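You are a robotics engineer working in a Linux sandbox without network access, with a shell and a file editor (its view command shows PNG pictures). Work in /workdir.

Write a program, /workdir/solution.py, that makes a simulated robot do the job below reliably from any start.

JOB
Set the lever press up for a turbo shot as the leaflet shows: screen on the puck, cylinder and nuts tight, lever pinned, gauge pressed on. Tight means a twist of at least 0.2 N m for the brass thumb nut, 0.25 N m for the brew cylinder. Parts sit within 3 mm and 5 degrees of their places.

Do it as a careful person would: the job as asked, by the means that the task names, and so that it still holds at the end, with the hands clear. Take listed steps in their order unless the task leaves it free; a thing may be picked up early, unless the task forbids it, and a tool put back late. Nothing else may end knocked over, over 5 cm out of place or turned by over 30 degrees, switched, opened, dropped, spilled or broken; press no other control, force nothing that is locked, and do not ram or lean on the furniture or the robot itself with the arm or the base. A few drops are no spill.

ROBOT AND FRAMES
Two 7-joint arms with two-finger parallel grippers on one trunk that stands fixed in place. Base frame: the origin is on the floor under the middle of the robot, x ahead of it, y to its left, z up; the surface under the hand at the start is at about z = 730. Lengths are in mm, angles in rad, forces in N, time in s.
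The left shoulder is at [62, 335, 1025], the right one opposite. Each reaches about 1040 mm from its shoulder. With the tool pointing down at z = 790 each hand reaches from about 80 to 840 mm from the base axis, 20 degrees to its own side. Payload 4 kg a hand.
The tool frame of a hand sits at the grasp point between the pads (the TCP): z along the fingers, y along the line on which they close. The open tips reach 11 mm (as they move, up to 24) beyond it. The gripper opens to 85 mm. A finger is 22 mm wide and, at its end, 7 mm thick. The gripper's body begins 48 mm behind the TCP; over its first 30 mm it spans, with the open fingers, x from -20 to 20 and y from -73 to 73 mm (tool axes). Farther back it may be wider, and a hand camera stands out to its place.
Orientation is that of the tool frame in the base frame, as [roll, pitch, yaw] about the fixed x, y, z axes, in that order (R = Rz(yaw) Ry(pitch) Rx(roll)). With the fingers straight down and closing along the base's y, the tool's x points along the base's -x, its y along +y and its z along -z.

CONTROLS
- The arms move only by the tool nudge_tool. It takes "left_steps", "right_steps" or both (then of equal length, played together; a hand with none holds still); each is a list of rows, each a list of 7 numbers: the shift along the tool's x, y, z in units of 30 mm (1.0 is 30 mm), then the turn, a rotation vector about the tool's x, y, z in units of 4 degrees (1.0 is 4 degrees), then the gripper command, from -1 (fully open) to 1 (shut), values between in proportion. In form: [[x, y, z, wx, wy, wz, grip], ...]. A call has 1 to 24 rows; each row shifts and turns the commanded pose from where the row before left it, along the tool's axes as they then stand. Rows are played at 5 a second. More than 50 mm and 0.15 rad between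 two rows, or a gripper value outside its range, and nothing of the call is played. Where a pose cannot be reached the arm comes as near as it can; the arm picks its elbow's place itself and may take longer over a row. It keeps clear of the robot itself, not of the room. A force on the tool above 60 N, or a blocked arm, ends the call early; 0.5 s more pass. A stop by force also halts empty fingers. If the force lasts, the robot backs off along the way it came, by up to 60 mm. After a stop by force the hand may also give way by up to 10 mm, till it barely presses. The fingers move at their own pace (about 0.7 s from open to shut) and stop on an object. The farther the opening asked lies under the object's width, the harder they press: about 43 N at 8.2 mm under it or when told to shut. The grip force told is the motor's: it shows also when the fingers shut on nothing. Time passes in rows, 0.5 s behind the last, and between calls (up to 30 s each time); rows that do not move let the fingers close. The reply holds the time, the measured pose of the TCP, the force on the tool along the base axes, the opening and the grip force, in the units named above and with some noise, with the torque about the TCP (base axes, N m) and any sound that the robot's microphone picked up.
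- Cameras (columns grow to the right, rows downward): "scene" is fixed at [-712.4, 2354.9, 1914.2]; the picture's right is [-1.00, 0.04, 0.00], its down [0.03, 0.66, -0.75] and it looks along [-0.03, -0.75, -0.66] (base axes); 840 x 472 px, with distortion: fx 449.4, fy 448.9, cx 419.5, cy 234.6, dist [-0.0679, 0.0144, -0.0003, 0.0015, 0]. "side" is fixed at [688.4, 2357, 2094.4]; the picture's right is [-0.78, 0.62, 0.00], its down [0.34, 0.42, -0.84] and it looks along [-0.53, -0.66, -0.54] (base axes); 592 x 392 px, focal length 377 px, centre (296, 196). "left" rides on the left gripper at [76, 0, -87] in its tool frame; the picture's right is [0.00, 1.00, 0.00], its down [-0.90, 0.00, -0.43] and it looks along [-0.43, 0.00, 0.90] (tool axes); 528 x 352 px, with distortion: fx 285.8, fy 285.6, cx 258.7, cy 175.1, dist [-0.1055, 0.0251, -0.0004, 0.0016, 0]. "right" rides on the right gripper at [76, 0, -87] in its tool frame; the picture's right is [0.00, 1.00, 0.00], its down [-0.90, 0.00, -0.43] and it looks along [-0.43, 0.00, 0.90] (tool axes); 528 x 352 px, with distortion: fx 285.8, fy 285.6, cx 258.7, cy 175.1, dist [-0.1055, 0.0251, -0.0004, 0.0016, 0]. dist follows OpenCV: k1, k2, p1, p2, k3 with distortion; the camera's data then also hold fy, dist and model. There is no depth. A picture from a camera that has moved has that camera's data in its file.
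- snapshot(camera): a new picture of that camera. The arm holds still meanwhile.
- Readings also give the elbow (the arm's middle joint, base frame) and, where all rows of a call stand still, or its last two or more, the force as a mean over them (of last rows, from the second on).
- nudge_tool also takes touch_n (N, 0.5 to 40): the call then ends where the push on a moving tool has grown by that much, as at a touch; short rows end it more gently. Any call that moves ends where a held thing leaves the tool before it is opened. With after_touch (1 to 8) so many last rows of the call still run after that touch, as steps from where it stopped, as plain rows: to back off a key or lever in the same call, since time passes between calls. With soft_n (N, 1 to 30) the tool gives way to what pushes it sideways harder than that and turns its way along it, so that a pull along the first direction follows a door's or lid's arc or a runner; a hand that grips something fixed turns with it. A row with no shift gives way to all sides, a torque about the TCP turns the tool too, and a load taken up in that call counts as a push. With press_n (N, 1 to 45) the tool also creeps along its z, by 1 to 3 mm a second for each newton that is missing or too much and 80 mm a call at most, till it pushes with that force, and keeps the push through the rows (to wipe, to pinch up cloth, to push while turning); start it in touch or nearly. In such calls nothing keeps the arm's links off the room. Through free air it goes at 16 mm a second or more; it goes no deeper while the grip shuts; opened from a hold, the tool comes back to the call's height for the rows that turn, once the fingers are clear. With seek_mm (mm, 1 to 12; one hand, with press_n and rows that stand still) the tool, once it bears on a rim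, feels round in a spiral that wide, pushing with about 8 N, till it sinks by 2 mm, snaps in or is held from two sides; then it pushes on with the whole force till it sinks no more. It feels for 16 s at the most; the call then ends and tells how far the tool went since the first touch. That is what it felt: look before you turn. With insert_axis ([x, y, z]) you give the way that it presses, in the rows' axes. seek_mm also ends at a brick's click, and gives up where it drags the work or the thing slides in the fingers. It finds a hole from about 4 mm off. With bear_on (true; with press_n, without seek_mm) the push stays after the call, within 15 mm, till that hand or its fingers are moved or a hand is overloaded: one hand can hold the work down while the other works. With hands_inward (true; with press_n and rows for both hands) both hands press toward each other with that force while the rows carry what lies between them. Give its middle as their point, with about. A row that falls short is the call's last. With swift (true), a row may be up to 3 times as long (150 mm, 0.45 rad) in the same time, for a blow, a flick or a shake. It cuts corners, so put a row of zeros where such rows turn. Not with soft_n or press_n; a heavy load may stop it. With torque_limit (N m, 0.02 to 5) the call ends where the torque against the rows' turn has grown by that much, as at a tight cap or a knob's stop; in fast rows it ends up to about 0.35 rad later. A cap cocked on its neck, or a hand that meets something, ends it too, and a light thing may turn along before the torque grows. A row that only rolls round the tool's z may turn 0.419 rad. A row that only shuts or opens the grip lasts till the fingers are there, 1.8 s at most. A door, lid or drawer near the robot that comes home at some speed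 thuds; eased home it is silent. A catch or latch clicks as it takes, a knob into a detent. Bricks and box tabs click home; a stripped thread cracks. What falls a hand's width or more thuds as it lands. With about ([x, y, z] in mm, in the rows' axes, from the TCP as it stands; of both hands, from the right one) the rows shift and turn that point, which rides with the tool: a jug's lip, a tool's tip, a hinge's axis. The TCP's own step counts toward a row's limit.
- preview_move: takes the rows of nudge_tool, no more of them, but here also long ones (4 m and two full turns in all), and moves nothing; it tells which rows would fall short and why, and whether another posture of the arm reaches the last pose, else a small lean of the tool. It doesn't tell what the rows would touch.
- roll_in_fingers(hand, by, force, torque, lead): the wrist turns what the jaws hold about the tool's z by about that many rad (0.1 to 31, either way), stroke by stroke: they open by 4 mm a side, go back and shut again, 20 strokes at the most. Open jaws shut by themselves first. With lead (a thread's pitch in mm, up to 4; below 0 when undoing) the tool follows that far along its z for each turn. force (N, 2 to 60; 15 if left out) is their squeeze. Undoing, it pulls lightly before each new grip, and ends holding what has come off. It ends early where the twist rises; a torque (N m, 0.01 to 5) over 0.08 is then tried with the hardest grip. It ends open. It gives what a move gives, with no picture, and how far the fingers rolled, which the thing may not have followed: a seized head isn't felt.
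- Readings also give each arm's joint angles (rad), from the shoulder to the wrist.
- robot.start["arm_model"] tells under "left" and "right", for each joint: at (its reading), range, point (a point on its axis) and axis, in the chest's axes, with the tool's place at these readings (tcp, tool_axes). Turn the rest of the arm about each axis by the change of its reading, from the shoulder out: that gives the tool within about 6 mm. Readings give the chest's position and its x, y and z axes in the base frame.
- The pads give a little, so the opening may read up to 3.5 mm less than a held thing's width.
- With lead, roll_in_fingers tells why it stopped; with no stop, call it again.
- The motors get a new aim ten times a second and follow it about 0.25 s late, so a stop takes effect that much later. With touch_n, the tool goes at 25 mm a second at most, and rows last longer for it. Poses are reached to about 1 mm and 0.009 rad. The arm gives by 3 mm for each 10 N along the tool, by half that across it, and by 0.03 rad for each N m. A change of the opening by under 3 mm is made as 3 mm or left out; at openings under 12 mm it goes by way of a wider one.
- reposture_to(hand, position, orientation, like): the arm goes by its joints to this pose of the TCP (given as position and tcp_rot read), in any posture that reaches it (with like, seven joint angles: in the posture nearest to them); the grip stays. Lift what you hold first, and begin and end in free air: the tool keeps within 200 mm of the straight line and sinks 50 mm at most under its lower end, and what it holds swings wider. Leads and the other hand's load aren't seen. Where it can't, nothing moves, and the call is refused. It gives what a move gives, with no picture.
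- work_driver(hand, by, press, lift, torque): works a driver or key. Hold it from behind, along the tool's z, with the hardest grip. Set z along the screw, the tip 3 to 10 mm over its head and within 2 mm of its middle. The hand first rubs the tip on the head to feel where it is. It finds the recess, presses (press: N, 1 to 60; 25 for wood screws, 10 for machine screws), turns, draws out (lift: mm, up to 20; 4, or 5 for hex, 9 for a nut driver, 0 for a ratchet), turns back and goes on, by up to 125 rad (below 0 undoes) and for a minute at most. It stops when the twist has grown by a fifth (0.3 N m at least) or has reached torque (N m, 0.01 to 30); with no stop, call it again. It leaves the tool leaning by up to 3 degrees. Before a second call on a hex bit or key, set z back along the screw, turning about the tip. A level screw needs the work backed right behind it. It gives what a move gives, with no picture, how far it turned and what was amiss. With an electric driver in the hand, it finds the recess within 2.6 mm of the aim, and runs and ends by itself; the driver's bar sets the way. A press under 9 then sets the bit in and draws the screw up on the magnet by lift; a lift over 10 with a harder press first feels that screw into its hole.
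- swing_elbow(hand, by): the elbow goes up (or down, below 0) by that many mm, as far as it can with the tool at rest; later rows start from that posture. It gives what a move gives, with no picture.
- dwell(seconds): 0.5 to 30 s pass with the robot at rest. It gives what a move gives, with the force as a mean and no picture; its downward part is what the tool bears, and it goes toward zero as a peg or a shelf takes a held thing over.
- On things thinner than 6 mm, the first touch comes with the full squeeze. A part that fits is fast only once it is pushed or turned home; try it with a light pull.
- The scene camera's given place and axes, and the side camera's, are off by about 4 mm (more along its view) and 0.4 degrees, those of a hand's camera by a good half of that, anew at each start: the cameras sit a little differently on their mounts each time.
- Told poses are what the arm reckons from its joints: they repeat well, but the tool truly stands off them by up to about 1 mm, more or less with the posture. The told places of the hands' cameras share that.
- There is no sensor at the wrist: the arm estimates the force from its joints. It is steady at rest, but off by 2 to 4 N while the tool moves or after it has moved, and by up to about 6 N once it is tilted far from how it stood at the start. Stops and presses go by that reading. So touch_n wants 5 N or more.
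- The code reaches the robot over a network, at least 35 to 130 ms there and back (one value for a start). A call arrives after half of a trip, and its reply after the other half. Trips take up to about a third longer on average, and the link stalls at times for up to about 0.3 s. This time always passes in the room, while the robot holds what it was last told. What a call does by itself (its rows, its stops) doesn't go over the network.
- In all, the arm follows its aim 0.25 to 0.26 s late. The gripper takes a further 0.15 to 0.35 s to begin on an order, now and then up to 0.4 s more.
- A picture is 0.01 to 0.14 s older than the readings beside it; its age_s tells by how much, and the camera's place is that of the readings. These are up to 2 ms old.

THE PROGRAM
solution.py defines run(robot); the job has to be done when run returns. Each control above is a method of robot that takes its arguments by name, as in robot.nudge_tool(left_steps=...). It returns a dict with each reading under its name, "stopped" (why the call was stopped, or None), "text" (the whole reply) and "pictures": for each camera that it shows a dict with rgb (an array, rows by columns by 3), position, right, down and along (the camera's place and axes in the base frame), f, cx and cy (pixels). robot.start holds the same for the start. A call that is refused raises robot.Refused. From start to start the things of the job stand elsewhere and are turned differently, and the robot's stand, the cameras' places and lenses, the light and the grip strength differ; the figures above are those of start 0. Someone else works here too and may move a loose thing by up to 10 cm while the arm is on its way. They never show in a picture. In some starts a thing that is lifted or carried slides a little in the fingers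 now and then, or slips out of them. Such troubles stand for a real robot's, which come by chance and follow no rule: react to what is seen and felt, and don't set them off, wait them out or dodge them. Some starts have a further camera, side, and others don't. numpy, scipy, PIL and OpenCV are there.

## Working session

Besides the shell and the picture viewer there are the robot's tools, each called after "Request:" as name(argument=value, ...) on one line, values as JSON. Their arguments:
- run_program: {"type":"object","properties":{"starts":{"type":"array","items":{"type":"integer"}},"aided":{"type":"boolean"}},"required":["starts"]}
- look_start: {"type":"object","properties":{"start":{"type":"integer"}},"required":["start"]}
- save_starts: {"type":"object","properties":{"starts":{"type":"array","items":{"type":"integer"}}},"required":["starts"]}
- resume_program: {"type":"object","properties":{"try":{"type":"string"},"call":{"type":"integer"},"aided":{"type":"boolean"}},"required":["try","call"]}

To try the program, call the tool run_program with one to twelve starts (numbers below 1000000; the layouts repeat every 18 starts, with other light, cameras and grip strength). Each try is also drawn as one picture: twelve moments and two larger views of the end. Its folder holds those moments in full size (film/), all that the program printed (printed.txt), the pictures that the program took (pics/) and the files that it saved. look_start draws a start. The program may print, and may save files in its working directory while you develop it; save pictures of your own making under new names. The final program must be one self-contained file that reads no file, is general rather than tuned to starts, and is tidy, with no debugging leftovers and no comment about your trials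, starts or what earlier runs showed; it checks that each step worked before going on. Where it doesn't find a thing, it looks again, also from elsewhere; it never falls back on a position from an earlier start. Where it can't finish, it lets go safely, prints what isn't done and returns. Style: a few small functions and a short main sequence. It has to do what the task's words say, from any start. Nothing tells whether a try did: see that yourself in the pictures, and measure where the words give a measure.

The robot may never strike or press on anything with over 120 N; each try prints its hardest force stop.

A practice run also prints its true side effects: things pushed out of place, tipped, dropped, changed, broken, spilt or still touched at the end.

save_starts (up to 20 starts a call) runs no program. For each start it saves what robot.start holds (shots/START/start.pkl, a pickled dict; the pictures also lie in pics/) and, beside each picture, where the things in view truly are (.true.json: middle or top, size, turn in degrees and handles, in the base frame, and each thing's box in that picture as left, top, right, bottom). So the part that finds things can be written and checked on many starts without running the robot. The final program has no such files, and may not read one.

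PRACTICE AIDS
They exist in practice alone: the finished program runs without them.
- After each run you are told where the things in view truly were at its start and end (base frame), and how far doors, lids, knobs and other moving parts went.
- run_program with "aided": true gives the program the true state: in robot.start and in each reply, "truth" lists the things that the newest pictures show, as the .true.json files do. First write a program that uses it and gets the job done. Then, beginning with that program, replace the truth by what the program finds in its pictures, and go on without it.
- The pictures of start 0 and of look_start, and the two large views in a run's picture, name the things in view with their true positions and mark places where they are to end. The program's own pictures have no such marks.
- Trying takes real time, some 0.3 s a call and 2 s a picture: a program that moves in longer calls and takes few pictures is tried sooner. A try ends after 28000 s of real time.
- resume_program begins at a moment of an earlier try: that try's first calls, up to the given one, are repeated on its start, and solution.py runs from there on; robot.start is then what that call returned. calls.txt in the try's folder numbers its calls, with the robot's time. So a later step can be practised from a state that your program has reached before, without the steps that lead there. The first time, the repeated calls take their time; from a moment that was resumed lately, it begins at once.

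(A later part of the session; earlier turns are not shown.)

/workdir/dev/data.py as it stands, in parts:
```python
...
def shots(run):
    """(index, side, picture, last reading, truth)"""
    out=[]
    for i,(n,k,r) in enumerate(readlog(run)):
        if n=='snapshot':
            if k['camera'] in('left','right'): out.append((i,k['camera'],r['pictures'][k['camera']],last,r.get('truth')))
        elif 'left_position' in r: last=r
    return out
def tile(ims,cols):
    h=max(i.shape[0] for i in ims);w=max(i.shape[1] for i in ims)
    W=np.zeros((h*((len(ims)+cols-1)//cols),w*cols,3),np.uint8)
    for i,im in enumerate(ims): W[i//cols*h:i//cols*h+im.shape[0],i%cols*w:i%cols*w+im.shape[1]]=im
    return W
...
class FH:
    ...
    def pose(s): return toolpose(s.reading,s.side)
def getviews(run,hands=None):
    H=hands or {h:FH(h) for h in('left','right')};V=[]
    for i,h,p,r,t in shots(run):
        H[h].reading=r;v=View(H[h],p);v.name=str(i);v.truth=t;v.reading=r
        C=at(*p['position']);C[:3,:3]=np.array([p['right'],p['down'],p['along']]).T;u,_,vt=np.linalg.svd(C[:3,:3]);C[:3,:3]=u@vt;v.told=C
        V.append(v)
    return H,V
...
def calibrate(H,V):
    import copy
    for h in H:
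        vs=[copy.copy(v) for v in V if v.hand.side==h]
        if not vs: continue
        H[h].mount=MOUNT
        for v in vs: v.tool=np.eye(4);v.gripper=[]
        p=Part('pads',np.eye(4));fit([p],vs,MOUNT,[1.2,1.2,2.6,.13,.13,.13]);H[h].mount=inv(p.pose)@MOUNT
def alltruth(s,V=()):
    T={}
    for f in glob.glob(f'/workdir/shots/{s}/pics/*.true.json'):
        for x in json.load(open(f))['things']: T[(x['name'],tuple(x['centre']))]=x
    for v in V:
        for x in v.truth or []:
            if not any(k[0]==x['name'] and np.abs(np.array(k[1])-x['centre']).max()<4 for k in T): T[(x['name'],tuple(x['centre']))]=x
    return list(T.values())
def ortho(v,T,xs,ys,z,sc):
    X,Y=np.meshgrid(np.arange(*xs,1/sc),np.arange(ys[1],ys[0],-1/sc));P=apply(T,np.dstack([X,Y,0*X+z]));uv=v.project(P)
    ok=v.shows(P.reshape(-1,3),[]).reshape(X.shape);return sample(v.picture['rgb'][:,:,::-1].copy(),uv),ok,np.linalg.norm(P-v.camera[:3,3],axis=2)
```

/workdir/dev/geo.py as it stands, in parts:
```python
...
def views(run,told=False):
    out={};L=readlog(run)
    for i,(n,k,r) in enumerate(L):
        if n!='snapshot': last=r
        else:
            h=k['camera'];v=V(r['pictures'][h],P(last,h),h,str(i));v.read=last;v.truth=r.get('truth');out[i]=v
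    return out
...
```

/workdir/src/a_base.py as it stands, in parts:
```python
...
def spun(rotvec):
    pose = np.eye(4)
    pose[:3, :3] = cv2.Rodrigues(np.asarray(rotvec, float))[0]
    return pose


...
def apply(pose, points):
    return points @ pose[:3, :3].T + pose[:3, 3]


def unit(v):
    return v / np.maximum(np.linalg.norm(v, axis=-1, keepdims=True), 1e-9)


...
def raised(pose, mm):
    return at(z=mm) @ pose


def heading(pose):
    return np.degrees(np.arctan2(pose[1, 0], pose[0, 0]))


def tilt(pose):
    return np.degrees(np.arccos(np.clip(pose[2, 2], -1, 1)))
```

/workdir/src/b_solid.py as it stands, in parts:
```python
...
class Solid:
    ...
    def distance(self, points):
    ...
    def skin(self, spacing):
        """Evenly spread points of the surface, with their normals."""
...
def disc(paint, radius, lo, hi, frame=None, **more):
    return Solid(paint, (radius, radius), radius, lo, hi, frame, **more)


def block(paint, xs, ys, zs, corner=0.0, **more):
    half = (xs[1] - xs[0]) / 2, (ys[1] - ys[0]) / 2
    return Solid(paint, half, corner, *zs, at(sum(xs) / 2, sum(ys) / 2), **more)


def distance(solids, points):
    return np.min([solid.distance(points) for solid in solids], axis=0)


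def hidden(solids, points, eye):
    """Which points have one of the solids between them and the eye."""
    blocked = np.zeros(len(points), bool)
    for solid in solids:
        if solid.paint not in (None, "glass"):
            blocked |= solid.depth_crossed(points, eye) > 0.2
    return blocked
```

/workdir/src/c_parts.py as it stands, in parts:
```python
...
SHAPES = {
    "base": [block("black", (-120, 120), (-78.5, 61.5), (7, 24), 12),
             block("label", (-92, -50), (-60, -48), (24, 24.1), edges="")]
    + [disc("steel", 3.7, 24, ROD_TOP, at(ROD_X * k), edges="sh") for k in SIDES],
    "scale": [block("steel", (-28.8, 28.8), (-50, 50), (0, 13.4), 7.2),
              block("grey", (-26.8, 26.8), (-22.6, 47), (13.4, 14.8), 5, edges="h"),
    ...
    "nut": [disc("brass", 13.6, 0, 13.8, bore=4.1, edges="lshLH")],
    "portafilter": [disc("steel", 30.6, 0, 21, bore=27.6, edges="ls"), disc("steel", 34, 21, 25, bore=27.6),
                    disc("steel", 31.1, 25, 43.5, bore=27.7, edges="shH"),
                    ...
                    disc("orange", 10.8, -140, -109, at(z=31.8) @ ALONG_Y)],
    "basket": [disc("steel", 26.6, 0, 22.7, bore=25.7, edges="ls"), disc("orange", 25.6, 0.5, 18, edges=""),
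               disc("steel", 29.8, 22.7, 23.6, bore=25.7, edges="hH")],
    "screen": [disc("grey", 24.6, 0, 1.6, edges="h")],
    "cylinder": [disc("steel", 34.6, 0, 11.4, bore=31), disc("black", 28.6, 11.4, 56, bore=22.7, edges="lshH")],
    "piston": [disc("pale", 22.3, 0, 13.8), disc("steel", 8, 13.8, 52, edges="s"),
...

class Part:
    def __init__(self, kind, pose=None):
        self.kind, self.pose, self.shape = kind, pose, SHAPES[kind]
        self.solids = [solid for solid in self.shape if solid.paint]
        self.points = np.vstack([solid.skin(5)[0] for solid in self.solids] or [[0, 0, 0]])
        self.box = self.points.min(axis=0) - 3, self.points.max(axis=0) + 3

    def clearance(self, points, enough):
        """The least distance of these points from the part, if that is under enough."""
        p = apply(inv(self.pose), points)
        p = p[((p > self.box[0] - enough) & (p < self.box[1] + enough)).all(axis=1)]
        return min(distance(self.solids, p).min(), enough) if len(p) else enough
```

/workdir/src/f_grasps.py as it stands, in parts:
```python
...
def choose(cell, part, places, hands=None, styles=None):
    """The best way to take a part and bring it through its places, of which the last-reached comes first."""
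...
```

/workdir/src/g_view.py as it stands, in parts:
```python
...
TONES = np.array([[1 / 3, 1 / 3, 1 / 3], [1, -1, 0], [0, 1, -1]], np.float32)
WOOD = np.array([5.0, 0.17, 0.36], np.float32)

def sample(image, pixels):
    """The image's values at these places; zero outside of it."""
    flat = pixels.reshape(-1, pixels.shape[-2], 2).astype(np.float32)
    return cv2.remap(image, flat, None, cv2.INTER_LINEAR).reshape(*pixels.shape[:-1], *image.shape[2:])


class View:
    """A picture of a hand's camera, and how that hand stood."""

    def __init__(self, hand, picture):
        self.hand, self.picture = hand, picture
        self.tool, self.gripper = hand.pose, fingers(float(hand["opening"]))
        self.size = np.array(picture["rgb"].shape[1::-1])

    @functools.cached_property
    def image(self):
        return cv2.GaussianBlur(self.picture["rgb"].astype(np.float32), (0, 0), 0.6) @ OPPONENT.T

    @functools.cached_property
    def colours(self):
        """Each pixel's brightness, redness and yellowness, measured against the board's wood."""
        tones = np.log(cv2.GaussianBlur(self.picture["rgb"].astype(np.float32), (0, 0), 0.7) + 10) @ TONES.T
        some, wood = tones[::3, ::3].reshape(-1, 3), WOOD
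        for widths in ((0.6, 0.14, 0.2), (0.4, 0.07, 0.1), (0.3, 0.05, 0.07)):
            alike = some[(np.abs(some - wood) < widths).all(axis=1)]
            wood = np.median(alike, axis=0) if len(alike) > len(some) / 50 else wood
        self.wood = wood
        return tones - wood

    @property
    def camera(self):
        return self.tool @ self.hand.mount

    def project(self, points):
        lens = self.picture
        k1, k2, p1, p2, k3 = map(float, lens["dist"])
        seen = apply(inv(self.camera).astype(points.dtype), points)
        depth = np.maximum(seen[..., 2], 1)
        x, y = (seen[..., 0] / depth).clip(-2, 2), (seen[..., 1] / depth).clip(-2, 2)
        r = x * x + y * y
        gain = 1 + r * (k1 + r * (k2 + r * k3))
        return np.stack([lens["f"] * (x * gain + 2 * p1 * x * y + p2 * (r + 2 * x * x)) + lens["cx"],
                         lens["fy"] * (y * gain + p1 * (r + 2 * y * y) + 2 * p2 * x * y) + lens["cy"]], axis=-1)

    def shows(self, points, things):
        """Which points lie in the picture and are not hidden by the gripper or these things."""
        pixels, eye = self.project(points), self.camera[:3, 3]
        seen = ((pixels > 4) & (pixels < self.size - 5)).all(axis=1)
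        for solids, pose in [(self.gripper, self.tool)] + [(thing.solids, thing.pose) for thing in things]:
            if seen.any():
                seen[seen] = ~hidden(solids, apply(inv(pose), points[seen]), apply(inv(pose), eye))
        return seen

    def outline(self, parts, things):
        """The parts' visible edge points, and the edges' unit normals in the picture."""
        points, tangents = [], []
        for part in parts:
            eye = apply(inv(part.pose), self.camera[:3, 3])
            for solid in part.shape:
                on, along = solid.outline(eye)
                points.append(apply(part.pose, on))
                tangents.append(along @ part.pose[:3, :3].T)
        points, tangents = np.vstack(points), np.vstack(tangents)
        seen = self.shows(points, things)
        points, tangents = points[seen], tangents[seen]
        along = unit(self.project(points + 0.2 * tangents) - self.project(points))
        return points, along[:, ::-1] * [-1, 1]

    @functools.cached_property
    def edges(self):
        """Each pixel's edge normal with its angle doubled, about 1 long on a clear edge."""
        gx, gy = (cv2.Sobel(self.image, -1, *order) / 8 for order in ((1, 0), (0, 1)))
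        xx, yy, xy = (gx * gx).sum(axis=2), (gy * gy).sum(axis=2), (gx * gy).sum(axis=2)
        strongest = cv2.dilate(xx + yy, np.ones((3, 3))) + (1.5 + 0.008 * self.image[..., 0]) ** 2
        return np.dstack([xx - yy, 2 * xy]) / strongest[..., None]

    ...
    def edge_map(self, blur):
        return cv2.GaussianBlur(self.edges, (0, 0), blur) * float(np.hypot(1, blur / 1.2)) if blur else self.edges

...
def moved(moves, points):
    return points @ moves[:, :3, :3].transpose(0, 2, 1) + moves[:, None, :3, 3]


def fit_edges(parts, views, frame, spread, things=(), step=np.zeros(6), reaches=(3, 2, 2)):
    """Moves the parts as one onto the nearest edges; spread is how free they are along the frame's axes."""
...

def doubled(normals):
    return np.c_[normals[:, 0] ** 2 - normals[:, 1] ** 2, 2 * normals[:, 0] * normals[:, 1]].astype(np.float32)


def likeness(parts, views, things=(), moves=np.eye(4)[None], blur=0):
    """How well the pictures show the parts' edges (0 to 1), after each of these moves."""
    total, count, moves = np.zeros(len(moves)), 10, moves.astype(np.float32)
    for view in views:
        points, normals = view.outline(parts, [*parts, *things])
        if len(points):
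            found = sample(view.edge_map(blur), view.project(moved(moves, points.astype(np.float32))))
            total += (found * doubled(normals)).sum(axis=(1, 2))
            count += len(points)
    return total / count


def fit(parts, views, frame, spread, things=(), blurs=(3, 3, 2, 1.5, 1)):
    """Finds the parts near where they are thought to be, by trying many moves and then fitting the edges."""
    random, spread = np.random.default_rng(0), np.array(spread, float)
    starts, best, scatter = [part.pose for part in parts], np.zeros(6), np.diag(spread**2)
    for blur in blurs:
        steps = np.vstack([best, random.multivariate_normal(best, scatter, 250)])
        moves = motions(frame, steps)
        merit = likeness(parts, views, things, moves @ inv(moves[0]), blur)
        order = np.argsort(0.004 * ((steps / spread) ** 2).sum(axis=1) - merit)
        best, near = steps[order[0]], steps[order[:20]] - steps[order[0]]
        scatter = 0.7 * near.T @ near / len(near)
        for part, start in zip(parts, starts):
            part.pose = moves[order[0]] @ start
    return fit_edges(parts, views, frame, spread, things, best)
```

```bash
cd /workdir; python3 - <<'E'
s=open('src/c_parts.py').read()
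s=s.replace('''(7, 24), 12),
             block("label", (-92, -50), (-60, -48), (24, 24.1), edges="")]
''','''(7, 24), 12)]
''').replace('disc("orange", 25.6','disc("coffee", 25.6')
a=s.index('class Part')
s=s[:a]+'''@functools.cache
def surface(kind, spacing):
    """Points of a part's surface, their normals and their paints."""
    skins = [(*solid.skin(spacing), solid.paint) for solid in SHAPES[kind] if solid.paint]
    return (np.vstack([np.zeros((0, 3))] + [points for points, _, _ in skins]),
            np.vstack([np.zeros((0, 3))] + [normals for _, normals, _ in skins]),
            np.array([paint for points, _, paint in skins for _ in points]))


class Part:
    def __init__(self, kind, pose=None):
        self.kind, self.pose, self.shape = kind, pose, SHAPES[kind]
        self.solids = [solid for solid in self.shape if solid.paint]
        self.points = surface(kind, 5)[0]
        self.box = self.points.min(axis=0, initial=0) - 3, self.points.max(axis=0, initial=0) + 3
        self.middle, self.size = np.mean(self.box, axis=0), np.linalg.norm(self.box[1] - self.box[0])

    @property
    def frame(self):
        """Level axes through the part's middle."""
        return at(*apply(self.pose, self.middle)) @ rz(heading(self.pose))

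    def clearance(self, points, enough):
        """The least distance of these points from the part, if that is under enough."""
        p = apply(inv(self.pose), points)
        p = p[((p > self.box[0] - enough) & (p < self.box[1] + enough)).all(axis=1)]
        return min(distance(self.solids, p).min(), enough) if len(p) else enough

    def hides(self, points, eye):
        way = eye - points
        to_middle = apply(self.pose, self.middle) - points
        share = ((to_middle * way).sum(axis=1) / (way * way).sum(axis=1)).clip(0, 1)
        near = np.linalg.norm(to_middle - share[:, None] * way, axis=1) < self.size / 2
        if near.any():
            local = inv(self.pose)
            near[near] = hidden(self.solids, apply(local, points[near]), apply(local, eye))
        return near

    def outline(self, eye):
        """Points of the part's edges as seen from eye, hidden or not, and the edges' directions."""
        points, tangents = zip(*(solid.outline(apply(inv(self.pose), eye)) for solid in self.shape))
        return apply(self.pose, np.vstack(points)), np.vstack(tangents) @ self.pose[:3, :3].T

    def patches(self, eye):
        """Points that face the eye, and their paints; steel that mirrors the table is left out."""
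        points, normals, paints = surface(self.kind, 3 if self.size < 80 else 5 if self.size < 500 else 10)
        points, normals = apply(self.pose, points), normals @ self.pose[:3, :3].T
        facing = (unit(eye - points) * normals).sum(axis=1) > 0.3
        facing &= (paints != "steel") | (normals[:, 2] > 0.7)
        return points[facing], paints[facing]
'''
open('src/c_parts.py','w').write(s)

s=open('src/g_view.py').read()
s=s.replace('''WOOD = np''','''PAINTS = {"wood": ((-0.1, 0, 0), (0.3, 0.025, 0.04)), "black": ((-1, -0.11, -0.24), (0.28, 0.05, 0.09)),
          "red": ((-0.45, 0.56, -0.15), (0.3, 0.12, 0.1)), "walnut": ((-0.8, 0.22, 0.08), (0.25, 0.06, 0.09)),
          "rest": ((-0.45, 0.16, 0.12), (0.3, 0.06, 0.08)), "brass": ((-0.3, 0.08, 0.55), (0.4, 0.08, 0.17)),
          "orange": ((-0.2, 0.19, 0.33), (0.2, 0.05, 0.1)), "coffee": ((-0.7, 0.39, 0.55), (0.2, 0.06, 0.17)),
          "grey": ((0, -0.15, -0.26), (0.3, 0.03, 0.05)), "pale": ((0.3, -0.13, -0.24), (0.22, 0.025, 0.04)),
          "steel": ((0.05, -0.13, -0.24), (0.35, 0.03, 0.05)), "glass": ((0.05, -0.09, -0.17), (0.12, 0.04, 0.06))}
WOOD = np''')
a=s.index('    @functools.cached_property\n    def colours');b=s.index('    @property\n    def camera')
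s=s[:a]+'''    @functools.cached_property
    def paints(self):
        """For each paint, how well each pixel (0 to 255) suits it; colours are measured against the board's."""
        tones = np.log(cv2.GaussianBlur(self.picture["rgb"].astype(np.float32), (0, 0), 0.7) + 10) @ TONES.T
        some, wood = tones[::3, ::3].reshape(-1, 3), WOOD
        for widths in ((0.6, 0.14, 0.2), (0.4, 0.07, 0.1), (0.3, 0.05, 0.07)):
            alike = some[(np.abs(some - wood) < widths).all(axis=1)]
            wood = np.median(alike, axis=0) if len(alike) > len(some) / 50 else wood
        odds = {paint: np.exp(-0.5 * np.square((tones - wood - mean) / widths) @ np.ones(3, np.float32))
                for paint, (mean, widths) in zip(PAINTS, np.array(list(PAINTS.values()), np.float32))}
        return {paint: (255 * own / (np.maximum(own, own + odds["wood"] * (paint != "wood")) + 0.03)).astype(np.uint8)
                for paint, own in odds.items()}

'''.replace('np.maximum(own, own + odds["wood"] * (paint != "wood"))','own + odds["wood"] * (paint != "wood")')+s[b:]
a=s.index('    def shows');b=s.index('    @functools.cached_property\n    def edges')
s=s[:a]+'''    def shows(self, points, things):
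        """Which points lie in the picture and are not hidden by the gripper or these things."""
        pixels, eye = self.project(points), self.camera[:3, 3]
        seen = ((pixels > 4) & (pixels < self.size - 5)).all(axis=1)
        low = seen & (pixels[:, 1] > 170)
        if low.any() and self.gripper:
            seen[low] = ~hidden(self.gripper, apply(inv(self.tool), points[low]), self.hand.mount[:3, 3])
        for thing in things:
            if seen.any():
                seen[seen] = ~thing.hides(points[seen], eye)
        return seen

    def outline(self, parts, things):
        """The parts' visible edge points, and the edges' unit normals in the picture."""
        points, tangents = map(np.vstack, zip(*(part.outline(self.camera[:3, 3]) for part in parts)))
        seen = self.shows(points, things)
        points, tangents = points[seen], tangents[seen]
        along = unit(self.project(points + 0.2 * tangents) - self.project(points))
        return points, along[:, ::-1] * [-1, 1]

    def patches(self, parts, things):
        """For each paint, some visible points of the parts that have it, and how much it counts."""
        points, paints = map(np.concatenate, zip(*(part.patches(self.camera[:3, 3]) for part in parts)))
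        for paint in np.unique(paints):
            own = points[paints == paint]
            step = len(own) // 60 + 1
            own = own[::step][self.shows(own[::step], things)]
            if len(own):
                yield paint, own, np.sqrt(len(own) * step)

'''+s[b:]
a=s.index('def likeness');b=s.index('def fit(')
s=s[:a]+'''def blend(edges, paints):
    return np.sqrt(np.maximum(edges, 0.01) * (0.1 + 0.9 * paints))


def likeness(parts, views, things=(), moves=np.eye(4)[None], blur=0):
    """How well the pictures show the parts' edges and paints (0 to 1), after each of these moves."""
    edges, paints, counts, moves = np.zeros(len(moves)), np.zeros(len(moves)), [10, 1], moves.astype(np.float32)
    for view in views:
        points, normals = view.outline(parts, [*parts, *things])
        if len(points):
            step = len(points) // 250 + 1
            found = sample(view.edge_map(blur), view.project(moved(moves, points[::step].astype(np.float32))))
            edges += step * found.reshape(len(moves), -1) @ doubled(normals[::step]).ravel()
            counts[0] += len(points)
            for paint, points, weight in view.patches(parts, [*parts, *things]):
                found = sample(view.paints[paint], view.project(moved(moves, points.astype(np.float32))))
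                paints += weight * found.mean(axis=1) / 255
                counts[1] += weight
    return blend(edges / counts[0], paints / counts[1])


'''+s[b:]
open('src/g_view.py','w').write(s)
E
cat > src/h_search.py <<'E'


# ---------------------------------------------------------------- searching for the parts

CELL, LAYER, BOARD_Z = 3, 5, 740
ROUND = {"glass", "pillar", "nut", "basket", "screen", "cylinder", "piston", "gauge"}
TUMBLED = [rx(angle) for angle in (22, 48, 90, 180)]
ATTITUDES = {"board": [], "base": [], "bridge": [rx(10), rx(-10), rx(80), rx(-80)], "pillar": [rx(90)],
             "nut": [rx(30), rx(90)], "screen": [rx(15)], "scale": [rx(12), rx(-12), ry(20), ry(-20), rx(180)],
             "lever": [rx(25), rx(-25), rx(90), ry(4), ry(-4)], "pin": [rx(-10), rx(90)],
             "portafilter": [rx(10), ry(90), ry(-90), ry(180)], "piston": [rx(20), rx(84)]}


class Scan:
    """What some views show on level planes over a stretch of the table, averaged over the views."""

    def __init__(self, views, low, high):
        self.views, self.low = views, np.array(low, float)
        self.grid = np.stack(np.meshgrid(*(np.arange(a, b, CELL, np.float32) for a, b in zip(low, high)),
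                                         indexing="ij"), axis=-1)
        self.layers, self.masks = {}, [view.open_pixels() for view in views]

    def layer(self, level):
        """The edge directions and the paints (up to 100) on the plane at this level."""
        if level not in self.layers:
            points = np.dstack([self.grid, np.full(self.grid.shape[:2], level * LAYER, np.float32)])
            sums, count = collections.defaultdict(int), 0.3
            for view, mask in zip(self.views, self.masks):
                pixels = view.project(points)
                seen = sample(mask, pixels)
                turn = doubled(unit(np.gradient(pixels, axis=0)))
                edges = sample(view.edge_map(1.6), pixels) * seen[..., None]
                sums["cos"] += 100 * (edges[..., 0] * turn[..., 0] + edges[..., 1] * turn[..., 1])
                sums["sin"] += 100 * (edges[..., 0] * turn[..., 1] - edges[..., 1] * turn[..., 0])
                for paint, image in view.paints.items():
                    sums[paint] += sample(image, pixels) * (seen * np.float32(100 / 255))
                count += seen
            self.layers[level] = {name: (total / count).clip(-127, 127).astype(np.int8) for name, total in sums.items()}
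        return self.layers[level]

    def total(self, points, names, weights):
        """The weighted sum of what shows at these points, with the points shifted to each cell."""
        terms = collections.defaultdict(float)
        for cell, name, weight in zip(np.rint(points / [CELL, CELL, LAYER]).astype(int).tolist(), names, weights):
            terms[(*cell, name)] += weight
        total = np.zeros(self.grid.shape[:2], np.float32)
        for (i, j, level, name), weight in terms.items():
            if abs(i) < total.shape[0] and abs(j) < total.shape[1]:
                here, there = ((slice(max(-k * i, 0), total.shape[0] - max(k * i, 0)),
                                slice(max(-k * j, 0), total.shape[1] - max(k * j, 0))) for k in (1, -1))
                total[here] += self.layer(level)[name][there] * np.float32(weight / 100)
        return total

    def guesses(self, part, attitude, support):
        """The likeliest poses of a part that rests in this attitude at this height, with their merit."""
        part.pose = at(z=support - apply(attitude, part.points)[:, 2].min()) @ attitude @ at(*-part.middle[:2])
        part.pose[2, 3] = support - apply(attitude @ at(*-part.middle[:2]), part.points)[:, 2].min()
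        resting, eye = part.pose, np.array([0, 0, 3000.0])
        rims, tangents = part.outline(eye)
        seen = np.flatnonzero(~part.hides(rims, eye) & (np.abs(tangents[:, 2]) < 0.7))
        rims, tangents = (values[seen[::len(seen) // 70 + 1]] for values in (rims, tangents))
        patches, paints = part.patches(eye)
        seen = np.flatnonzero(~part.hides(patches, eye))
        seen = np.concatenate([own[::len(own) // 30 + 1] for paint in np.unique(paints[seen])
                               for own in [seen[paints[seen] == paint]]])
        turns = 1 if part.kind in ROUND and tilt(attitude) % 180 < 1 else int(np.clip(part.size / 4, 12, 72))
        for turn in map(rz, np.arange(turns) * 360 / turns):
            normals = -doubled(unit(apply(turn, tangents)[:, :2])) / len(rims)
            edges = self.total(np.tile(apply(turn, rims), (2, 1)), ["cos"] * len(rims) + ["sin"] * len(rims),
                               normals.T.ravel())
            merit = blend(edges, self.total(apply(turn, patches[seen]), paints[seen], [1 / len(seen)] * len(seen)))
            for _ in range(4 if turns == 1 else 2):
                i, j = np.unravel_index(merit.argmax(), merit.shape)
                yield float(merit[i, j]), at(*self.grid[i, j]) @ turn @ resting
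                merit[max(i - 5, 0):i + 6, max(j - 5, 0):j + 6] = 0
E
python3 - <<'E'
s=open('/workdir/src/h_search.py').read()
s=s.replace('''        part.pose = at(z=support - apply(attitude, part.points)[:, 2].min()) @ attitude @ at(*-part.middle[:2])
        part.pose[2, 3] = support - apply(attitude @ at(*-part.middle[:2]), part.points)[:, 2].min()
        resting, eye = part.pose, np.array([0, 0, 3000.0])
''','''        centred = attitude @ at(*-part.middle)
        part.pose = resting = raised(centred, support - part.foot(centred))
        eye = np.array([0, 0, 3000.0])
''')
open('/workdir/src/h_search.py','w').write(s)
s=open('/workdir/src/c_parts.py').read()
s=s.replace('''    def clearance(self''','''    def foot(self, pose):
        """The height of the part's lowest point in this pose; the base stands on feet."""
        return pose[2, 3] if self.kind == "base" else apply(pose, self.points)[:, 2].min()

    def clearance(self''')
open('/workdir/src/c_parts.py','w').write(s)
s=open('/workdir/src/g_view.py').read()
s=s.replace("np.c_[normals[:, 0] ** 2 - normals[:, 1] ** 2, 2 * normals[:, 0] * normals[:, 1]].astype(np.float32)",'''np.stack([x * x - y * y, 2 * x * y], axis=-1).astype(np.float32)''').replace('''def doubled(normals):
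''','''def doubled(directions):
    """Directions in a plane with their angles doubled, so that opposite ones are the same."""
    x, y = directions[..., 0], directions[..., 1]
''')
s=s.replace('''    def outline(self, parts''','''    def open_pixels(self):
        """An image that is 1 where the gripper is not in the way."""
        mask = np.ones(self.size[::-1], np.float32)
        for solid in self.gripper:
            corners = self.project(apply(self.tool, solid.skin(3)[0])).astype(np.int32)
            cv2.fillConvexPoly(mask, cv2.convexHull(corners), 0)
        return cv2.erode(mask, np.ones((7, 7)))

    def outline(self, parts''')
open('/workdir/src/g_view.py','w').write(s)
E
cat > /tmp/t.py <<'E'
import sys; sys.path.insert(0,'/workdir/dev')
from close import *
for s in map(int,sys.argv[1:]):
    H,V=getviews(SURVEYS[s]);calibrate(H,V);A=[x for x in alltruth(s,V) if x['name'] in NAMES]
    sc=Scan(V,(170,-640),(820,640))
    for k in 'board base bridge cylinder portafilter basket scale lever pillar piston gauge screen nut pin glass'.split():
        t=time.time();p=Part(k);G=sorted([g for z in ((730,) if k=='board' else (740,) if k=='base' else (730,740,749)) for g in sc.guesses(p,at(),z)],key=lambda g:-g[0])
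        T=[np.array(x['centre']) for x in A if NAMES[x['name']]==k] or [np.zeros(3)]
        e=np.array([min(np.linalg.norm((apply(g[1],np.array(CENTRE[k],float))-c)[:2]) for c in T) for g in G])
        print(s,k,'%.1fs'%(time.time()-t),'best %.2f err %.0f yaw %.0f'%(G[0][0],e[0],heading(G[0][1])),[(x['yaw'],x['tilt']) for x in A if NAMES[x['name']]==k],'false %.2f'%max([g[0] for g,d in zip(G,e) if d>25] or [0]))
E
ulimit -v 3000000; time timeout 500 python3 /tmp/t.py 3 1
```

```text
3 board 1.1s best 0.51 err 2 yaw -90 [(-91.0, 0)] false 0.35
3 base 0.6s best 0.63 err 2 yaw -90 [(-91.0, 0)] false 0.35
3 bridge 2.0s best 0.49 err 7 yaw 79 [(83.0, 7)] false 0.30
3 cylinder 0.2s best 0.51 err 1 yaw 0 [(-99.0, 0)] false 0.30
3 portafilter 1.3s best 0.38 err 4 yaw -94 [(-91.0, 0)] false 0.32
3 basket 0.0s best 0.62 err 2 yaw 0 [(-91.0, 0)] false 0.30
3 scale 0.7s best 0.59 err 2 yaw -12 [(-15.0, 0)] false 0.40
3 lever 1.2s best 0.51 err 3 yaw -80 [(-76.0, 150)] false 0.41
3 pillar 0.0s best 0.41 err 0 yaw 0 [(-91.0, 0), (-91.0, 0)] false 0.21
3 piston 0.3s best 0.50 err 0 yaw 0 [(105.0, 0)] false 0.33
3 gauge 0.0s best 0.49 err 2 yaw 0 [(-4.0, 0)] false 0.45
3 screen 0.0s best 0.54 err 3 yaw 0 [(-91.0, 0)] false 0.46
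3 nut 0.0s best 0.54 err 1 yaw 0 [(44.0, 0), (118.0, 0)] false 0.25
3 pin 0.2s best 0.40 err 2 yaw -51 [(-52.0, 0)] false 0.32
3 glass 0.0s best 0.46 err 2 yaw 0 [(13.0, 0)] false 0.32
1 board 1.0s best 0.51 err 449 yaw -90 [] false 0.51
1 base 0.6s best 0.67 err 2 yaw -90 [(-90.0, 0)] false 0.34
1 bridge 2.0s best 0.60 err 2 yaw -90 [(-90.0, 0)] false 0.29
1 cylinder 0.2s best 0.54 err 3 yaw 0 [(-176.0, 0)] false 0.28
1 portafilter 1.4s best 0.44 err 2 yaw -86 [(-90.0, 0)] false 0.35
1 basket 0.0s best 0.68 err 2 yaw 0 [(-90.0, 0)] false 0.36
1 scale 0.7s best 0.63 err 1 yaw -93 [(-90.0, 0)] false 0.39
1 lever 1.2s best 0.49 err 4 yaw -87 [(-90.0, 0)] false 0.41
1 pillar 0.0s best 0.39 err 1 yaw 0 [(-90.0, 0), (-90.0, 0)] false 0.24
1 piston 0.3s best 0.38 err 226 yaw 0 [(70.0, 18)] false 0.38
1 gauge 0.0s best 0.48 err 198 yaw 0 [(-170.0, 48)] false 0.48
1 screen 0.0s best 0.63 err 3 yaw 0 [(-90.0, 0)] false 0.52
1 nut 0.0s best 0.54 err 2 yaw 0 [(-145.0, 36), (-103.0, 0)] false 0.23
1 pin 0.2s best 0.37 err 11 yaw 0 [(-21.0, 0)] false 0.36
1 glass 0.0s best 0.48 err 1 yaw 0 [(57.0, 0)] false 0.33
real	0m16.203s
user	0m16.239s
sys	0m0.147s
```

```bash
cd /workdir; python3 - <<'E'
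s=open('/workdir/src/c_parts.py').read()
a=s.index('    @property\n    def frame');b=s.index('    def foot')
s=s[:a]+'''    @property
    def frame(self):
        """The part's axes, through its middle."""
        return self.pose @ at(*self.middle)

    def play(self, mm):
        """The shifts and turns along the part's axes that move its surface by about so much."""
        half = (self.box[1] - self.box[0]) / 2
        turns = np.degrees(1.3 * mm / np.sqrt(half @ half - half**2))
        if self.kind in AXES:
            turns[AXES[self.kind]] = 1e-3
        return np.r_[mm, mm, mm, turns]

'''+s[b:]
s=s.replace('''@functools.cache
def surface''','''AXES = {"glass": 2, "pillar": 2, "nut": 2, "basket": 2, "screen": 2, "cylinder": 2, "piston": 2, "gauge": 2, "pin": 1}


@functools.cache
def surface''').replace("}\n\n\nAXES","}\nAXES")
open('/workdir/src/c_parts.py','w').write(s)
s=open('/workdir/src/h_search.py').read()
s=s.replace('ROUND = {"glass", "pillar", "nut", "basket", "screen", "cylinder", "piston", "gauge"}\n','')
s=s.replace('part.kind in ROUND and','AXES.get(part.kind) == 2 and')
s+='''

def settle(part, views, things, mm):
    """Fits a part to the views, level unless they clearly show it tilted; returns its likeness."""
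    views = [view for view in views if view.shows(apply(part.pose, part.points[::7]), []).mean() > 0.1]
    fit([part], views, part.frame, part.play(mm), things)
    free, merit = part.pose, likeness([part], views, things)[0]
    axis = np.abs(free[2, :3]).argmax()
    turn = np.cross(free[:3, axis] * np.sign(free[2, axis]), [0, 0, 1])
    if np.linalg.norm(turn) < 0.25:
        middle = at(*part.frame[:3, 3])
        part.pose = middle @ spun(unit(turn) * np.arcsin(np.linalg.norm(turn))) @ inv(middle) @ free
        fit_edges([part], views, part.frame, part.play(mm) * np.r_[1, 1, 1, np.eye(3)[axis] + 1e-4], things)
        level = likeness([part], views, things)[0]
        if level > merit - 0.02:
            return level
    part.pose = free
    return merit


def overlaps(part, others):
    points = apply(part.pose, part.points[::len(part.points) // 80 + 1])
    return any(np.linalg.norm(part.frame[:3, 3] - other.frame[:3, 3]) < (part.size + other.size) / 2
               and (distance(other.solids, apply(inv(other.pose), points)) < 1).mean() > 0.1
               for other in others if other.kind != "board")


def best_match(scan, kind, attitudes, others):
    """The likeness and the pose of the best match for a kind of part, where no other part is."""
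    part, tried, best = Part(kind), [], (0, None)
    supports = {"board": [TABLE_Z], "base": [BOARD_Z]}.get(kind, [TABLE_Z, BOARD_Z, BOARD_Z + 9])
    guesses = [guess for attitude in attitudes for z in supports for guess in scan.guesses(part, attitude, z)]
    for merit, pose in sorted(guesses, key=lambda guess: -guess[0]):
        if len(tried) == 6 or merit < (0.8 * tried[0][0] if tried else 0.2):
            break
        part.pose = pose
        frame = part.frame
        if overlaps(part, others) or any(gap(frame, old)[0] < 9 and gap(frame, old)[1] < 35 for _, old in tried):
            continue
        tried.append((merit, frame))
        merit = settle(part, scan.views, others, 3.5)
        if merit > best[0] and TABLE_Z - 7 < part.foot(part.pose) < BOARD_Z + 28 and not overlaps(part, others):
            best = merit, part.pose
    return best
'''
open('/workdir/src/h_search.py','w').write(s)
E
cat > /tmp/t.py <<'E'
import sys; sys.path.insert(0,'/workdir/dev')
from close import *
cv2.setNumThreads(1)
for s in map(int,sys.argv[1:]):
    H,V=getviews(SURVEYS[s]);calibrate(H,V);A=[x for x in alltruth(s,V) if x['name'] in NAMES];shots.cache_clear()
    sc=Scan(V,(170,-640),(820,640));known=[];line='';t=time.time()
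    for k in 'board base bridge cylinder basket scale portafilter lever pillar pillar screen piston gauge nut nut pin glass'.split():
        m,P=best_match(sc,k,[at()],known);tag=''
        if m<.62 and k not in('board',):
            m2,P2=best_match(sc,k,ATTITUDES.get(k,TUMBLED),known) if ATTITUDES.get(k,1) else (0,0);tag='(%.2f,%.2f)'%(m,m2)
            if m2>m+.02: m,P=m2,P2
        if P is None: line+=' %s NONE'%k;continue
        T=[x for x in A if NAMES[x['name']]==k];c=apply(P,np.array(CENTRE[k],float))
        known.append(Part(k,P));line+=' %s %.2f%s'%(k[:4],m,tag)
        if T:
            x=min(T,key=lambda x:np.linalg.norm(x['centre']-c));e=c-x['centre']-[1,0,-1];dy=(heading(P)-x['yaw']+180)%360-180 if k not in AXES else 0
            tl=tilt(P);tt=x['tilt']
            if k in('lever','nut','pillar'): tl,tt=min(tl,180-tl),min(tt,180-tt)
            if np.abs(e).max()>2.5 or abs(dy)>3 or (abs(tl-tt)>3 and k!='pin'): line+=' !!%s yaw%.0f tilt %.0f/%.0f'%(e.round(),dy,tl,tt)
        f=best_match(sc,k,[at()],known)[0] if k not in('board','base','nut','pillar','bridge','lever','portafilter') else 0
        if f>.4: line+=' f%.2f'%f
    print(s,'%.0fs'%(time.time()-t),line,flush=True)
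E
export OPENBLAS_NUM_THREADS=1; ulimit -v 1900000; (timeout 560 python3 /tmp/t.py 0 1 2 3 4 5 6 7 8 > /tmp/o1 2>&1 & timeout 560 python3 /tmp/t.py 9 10 11 12 13 14 15 16 71 > /tmp/o2 2>&1; wait); cat /tmp/o1 /tmp/o2
```

```text
0 49s  boar 0.63 base 0.75 brid 0.72 cyli 0.65 bask 0.72 scal 0.67 f0.49 port 0.56(0.56,0.56) leve 0.61(0.56,0.61) pill 0.75 pill 0.75 !![-0.  1. -4.] yaw0 tilt 0/0 scre 0.67 f0.55 pist 0.59(0.59,0.43) gaug 0.65 f0.44 nut 0.80 nut 0.76 pin 0.43(0.43,0.44) glas 0.55(0.55,0.56) !![0. 0. 2.] yaw0 tilt 5/0
1 47s  boar 0.62 base 0.76 brid 0.68 cyli 0.66 bask 0.71 scal 0.75 port 0.52(0.52,0.52) leve 0.70 !![ 0.  2. -1.] yaw-0 tilt 8/0 pill 0.69 pill 0.60(0.60,0.15) scre 0.72 f0.58 pist 0.57(0.46,0.57) gaug 0.60(0.51,0.60) !![-42. 139.   7.] yaw0 tilt 29/48 f0.41 nut 0.70 !![-1.  1. -1.] yaw0 tilt 3/0 nut 0.59(0.59,0.60) pin 0.44(0.44,0.44) glas 0.51(0.51,0.49)
2 45s  boar 0.61 !![ 0.  0. -2.] yaw180 tilt 0/0 base 0.75 brid 0.68 cyli 0.63 bask 0.63 scal 0.71 f0.45 port 0.49(0.49,0.49) leve 0.66 !![ 2.  1. -2.] yaw-0 tilt 7/0 pill 0.77 pill 0.66 scre 0.69 f0.55 pist 0.41(0.39,0.41) !![-5. 23. 28.] yaw0 tilt 21/98 gaug 0.64 f0.42 nut 0.69 nut 0.65 pin 0.44(0.44,0.42) glas 0.49(0.49,0.47) !![ 0.  1. -3.] yaw0 tilt 0/0
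3 53s  boar 0.64 base 0.74 brid 0.64 cyli 0.65 bask 0.76 scal 0.64 f0.41 port 0.54(0.54,0.54) leve 0.62(0.62,0.48) pill 0.78 pill 0.71 scre 0.68 f0.49 pist 0.61(0.61,0.61) gaug 0.62 f0.43 nut 0.73 nut 0.69 pin 0.46(0.46,0.46) glas 0.49(0.49,0.45)
4 56s  boar 0.61 base 0.75 brid 0.67 cyli 0.59(0.59,0.59) !![-1. -0. -3.] yaw0 tilt 0/0 bask 0.64 scal 0.74 f0.44 port 0.46(0.46,0.43) leve 0.57(0.57,0.41) pill 0.67 pill 0.69 scre 0.62 f0.49 pist 0.51(0.37,0.51) gaug 0.68 f0.41 nut 0.64 nut 0.64 !![ 0. -0. -0.] yaw0 tilt 25/28 pin 0.48(0.29,0.48) glas 0.58(0.58,0.49) !![-1.  1. -3.] yaw0 tilt 1/0
5 50s  boar 0.64 base 0.73 brid 0.63 cyli 0.64 bask 0.74 scal 0.75 f0.43 port 0.51(0.51,0.51) leve 0.59(0.59,0.58) !![ 1.  0. -0.] yaw-1 tilt 15/0 pill 0.78 pill 0.72 scre 0.68 f0.55 pist 0.66 gaug 0.66 !![-1. -0.  3.] yaw0 tilt 0/0 nut 0.71 nut 0.63 pin 0.46(0.46,0.46) glas 0.51(0.51,0.49) !![ 1. -0. -3.] yaw0 tilt 0/0
6 49s  boar 0.61 base 0.72 brid 0.66 cyli 0.64(0.61,0.64) bask 0.75 scal 0.70 port 0.51(0.51,0.51) leve 0.67 !![ 0.  1. -3.] yaw-0 tilt 7/0 pill 0.66 pill 0.59(0.59,0.13) !![-0.  0.  8.] yaw0 tilt 0/0 scre 0.68 f0.53 pist 0.61(0.61,0.61) gaug 0.66 nut 0.71 nut 0.63 pin 0.50(0.50,0.50) glas 0.49(0.49,0.47) !![-0.  1. -3.] yaw0 tilt 0/0
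7 45s  boar 0.63 base 0.73 brid 0.64 cyli 0.64 bask 0.74 scal 0.70 f0.42 port 0.52(0.52,0.53) leve 0.66 !![ 2.  2. -0.] yaw-1 tilt 15/0 pill 0.74 pill 0.66 scre 0.72 !![170.  92.  -7.] yaw0 tilt 5/0 f0.70 pist 0.40(0.40,0.39) !![94. 87. 43.] yaw0 tilt 6/98 gaug 0.60(0.60,0.60) !![-18. 142.  -9.] yaw0 tilt 0/0 f0.45 nut 0.69 nut 0.69 pin 0.46(0.44,0.46) glas 0.46(0.46,0.36)
8 43s  boar 0.63 base 0.75 brid 0.69 cyli 0.66 bask 0.76 scal 0.72 f0.45 port 0.49(0.49,0.49) leve 0.65 pill 0.66 pill 0.70 !![-0. -0.  8.] yaw0 tilt 0/0 scre 0.69 f0.56 pist 0.66 gaug 0.68 f0.43 nut 0.68 nut 0.54(0.54,0.56) pin 0.46(0.46,0.46) glas 0.51(0.51,0.48) !![ 0.  1. -4.] yaw0 tilt 0/0
9 41s  boar 0.65 base 0.69 brid 0.66 cyli 0.63 bask 0.65 scal 0.69 f0.41 port 0.53(0.53,0.53) leve 0.63 !![-2.  2.  6.] yaw1 tilt 27/22 pill 0.75 pill 0.71 scre 0.69 f0.57 pist 0.65 gaug 0.66 f0.45 nut 0.67 nut 0.66 pin 0.43(0.43,0.43) glas 0.48(0.44,0.48) !![-171. -988.    6.] yaw0 tilt 90/0 f0.44
10 42s  boar 0.59 base 0.72 brid 0.68 cyli 0.62 bask 0.67 scal 0.72 f0.48 port 0.50(0.50,0.50) leve 0.70 !![-1.  1. -1.] yaw-1 tilt 8/0 pill 0.67 pill 0.60(0.60,0.00) scre 0.63 f0.50 pist 0.59(0.59,0.59) gaug 0.64 f0.50 nut 0.70 nut 0.73 pin 0.48(0.48,0.48) glas 0.49(0.49,0.49) !![-1. -1.  1.] yaw0 tilt 4/0
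11 42s  boar 0.59 base 0.74 brid 0.68 cyli 0.63 bask 0.73 scal 0.73 f0.43 port 0.50(0.50,0.50) leve 0.64 !![1. 1. 0.] yaw-0 tilt 8/0 pill 0.68 pill 0.61(0.61,0.00) scre 0.68 f0.52 pist 0.61(0.61,0.61) gaug 0.64 f0.50 nut 0.72 nut 0.66(0.51,0.66) pin 0.48(0.48,0.48) glas 0.51(0.51,0.47)
12 50s  boar 0.60 base 0.75 brid 0.65 cyli 0.67 bask 0.71 scal 0.70 f0.44 port 0.49(0.49,0.49) leve 0.69 !![-0.  2. -1.] yaw-0 tilt 6/0 pill 0.71 pill 0.64 scre 0.70 f0.51 pist 0.62(0.62,0.63) gaug 0.68 f0.41 nut 0.68 nut 0.63(0.49,0.63) pin 0.49(0.47,0.49) glas 0.58(0.50,0.58) !![ -94. -999.    9.] yaw0 tilt 96/0 f0.50
13 56s  boar 0.63 base 0.73 brid 0.69 cyli 0.63 bask 0.68 scal 0.72 f0.46 port 0.52(0.52,0.52) leve 0.60(0.60,0.60) pill 0.75 !![-1.  2. -5.] yaw0 tilt 0/0 pill 0.72 scre 0.68 f0.50 pist 0.58(0.58,0.59) gaug 0.69 nut 0.66 nut 0.61(0.61,0.61) pin 0.45(0.45,0.46) glas 0.55(0.55,0.46) !![-1.  0.  2.] yaw0 tilt 4/0 f0.41
14 51s  boar 0.66 base 0.76 brid 0.68 cyli 0.66 bask 0.74 scal 0.75 f0.45 port 0.53(0.53,0.53) leve 0.59(0.43,0.59) !![-15.   1.   1.] yaw0 tilt 6/6 pill 0.77 pill 0.76 scre 0.66 f0.52 pist 0.68 !![-0.  4. 12.] yaw0 tilt 5/0 f0.42 gaug 0.62 f0.43 nut 0.72 nut 0.63 !![ 1.  2. -5.] yaw0 tilt 5/30 pin 0.49(0.49,0.49) glas 0.47(0.47,0.47) !![1. 2. 0.] yaw0 tilt 4/0 f0.46
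15 55s  boar 0.55 !![-0. -0.  1.] yaw-180 tilt 0/0 base 0.68 brid 0.62(0.62,0.57) cyli 0.62 bask 0.77 scal 0.68 f0.43 port 0.50(0.50,0.50) leve 0.64 !![ 2. -0. -3.] yaw-0 tilt 9/0 pill 0.78 pill 0.69 scre 0.66 f0.56 pist 0.60(0.60,0.60) gaug 0.64 f0.42 nut 0.71 nut 0.70 pin 0.42(0.42,0.41) glas 0.45(0.45,0.45)
16 53s  boar 0.60 base 0.75 brid 0.69 cyli 0.65 bask 0.65 scal 0.65 port 0.53(0.53,0.53) leve 0.35(0.35,0.31) !![-52. 873.  10.] yaw-63 tilt 11/0 pill 0.62(0.38,0.62) !![ -20. -528.  -42.] yaw0 tilt 90/0 pill 0.38(0.38,0.38) !![-371.  145.  -12.] yaw0 tilt 0/0 scre 0.58(0.58,0.57) !![101.  90.  -7.] yaw0 tilt 0/0 f0.55 pist 0.62(0.62,0.62) gaug 0.61(0.61,0.62) nut 0.63 nut 0.58(0.58,0.57) pin 0.45(0.45,0.45) glas 0.50(0.50,0.48) !![ 1. -0. -3.] yaw0 tilt 0/0
71 45s  boar 0.61 base 0.73 brid 0.66 cyli 0.64 bask 0.69 scal 0.64 f0.43 port 0.51(0.51,0.43) leve 0.67 !![  0. -13.   0.] yaw-0 tilt 0/0 pill 0.71 pill 0.69 scre 0.62 f0.48 pist 0.62(0.62,0.62) gaug 0.60(0.60,0.60) !![ 1. -0. -0.] yaw0 tilt 0/5 f0.60 nut 0.66 nut 0.63 pin 0.47(0.47,0.46) glas 0.49(0.49,0.43)
```

```bash
cd /workdir
cp /tmp/t.py dev/t_search.py; cat > /tmp/t.py <<'E'
import sys; sys.path.insert(0,'/workdir/dev')
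from close import *
ims=[]
for s in list(range(18))+[35,53,71,89]:
    A=alltruth(s);b=[x for x in A if x['name']=='press base'][0];print(s,b['centre'][:2],[(x['name'][:8],x['centre'],x['yaw'],x['size']) for x in A if x['name'] not in NAMES and 'leaf' in x['name']])
for s in (1,3,8,9,12,16):
    H,V=getviews(SURVEYS[s])
    O=[ortho(v,rz(-90),(-750,750),(150,950),740,.42) for v in V];D=np.array([np.where(o[1],o[2],1e9) for o in O]).argmin(0);im=np.choose(D[...,None],[o[0] for o in O]);ims.append(im)
cv2.imwrite('v/a.png',tile(ims,2))
E
ulimit -v 3000000; timeout 200 python3 /tmp/t.py
```

```text
0 [319.0, 152.0] []
1 [462.0, 5.0] []
2 [450.0, -52.0] []
3 [462.0, -79.0] []
4 [409.0, 3.0] []
5 [504.0, -52.0] []
6 [442.0, -2.0] []
7 [509.0, 7.0] []
8 [411.0, 6.0] []
9 [545.0, 57.0] []
10 [506.0, 60.0] []
11 [462.0, 5.0] []
12 [453.0, 29.0] []
13 [412.0, 105.0] []
14 [520.0, -91.0] []
15 [459.0, -35.0] []
16 [600.0, 2.0] []
17 [413.0, -92.0] []
35 [413.0, -92.0] []
53 [413.0, -92.0] []
71 [413.0, -92.0] []
89 [413.0, -92.0] []
```

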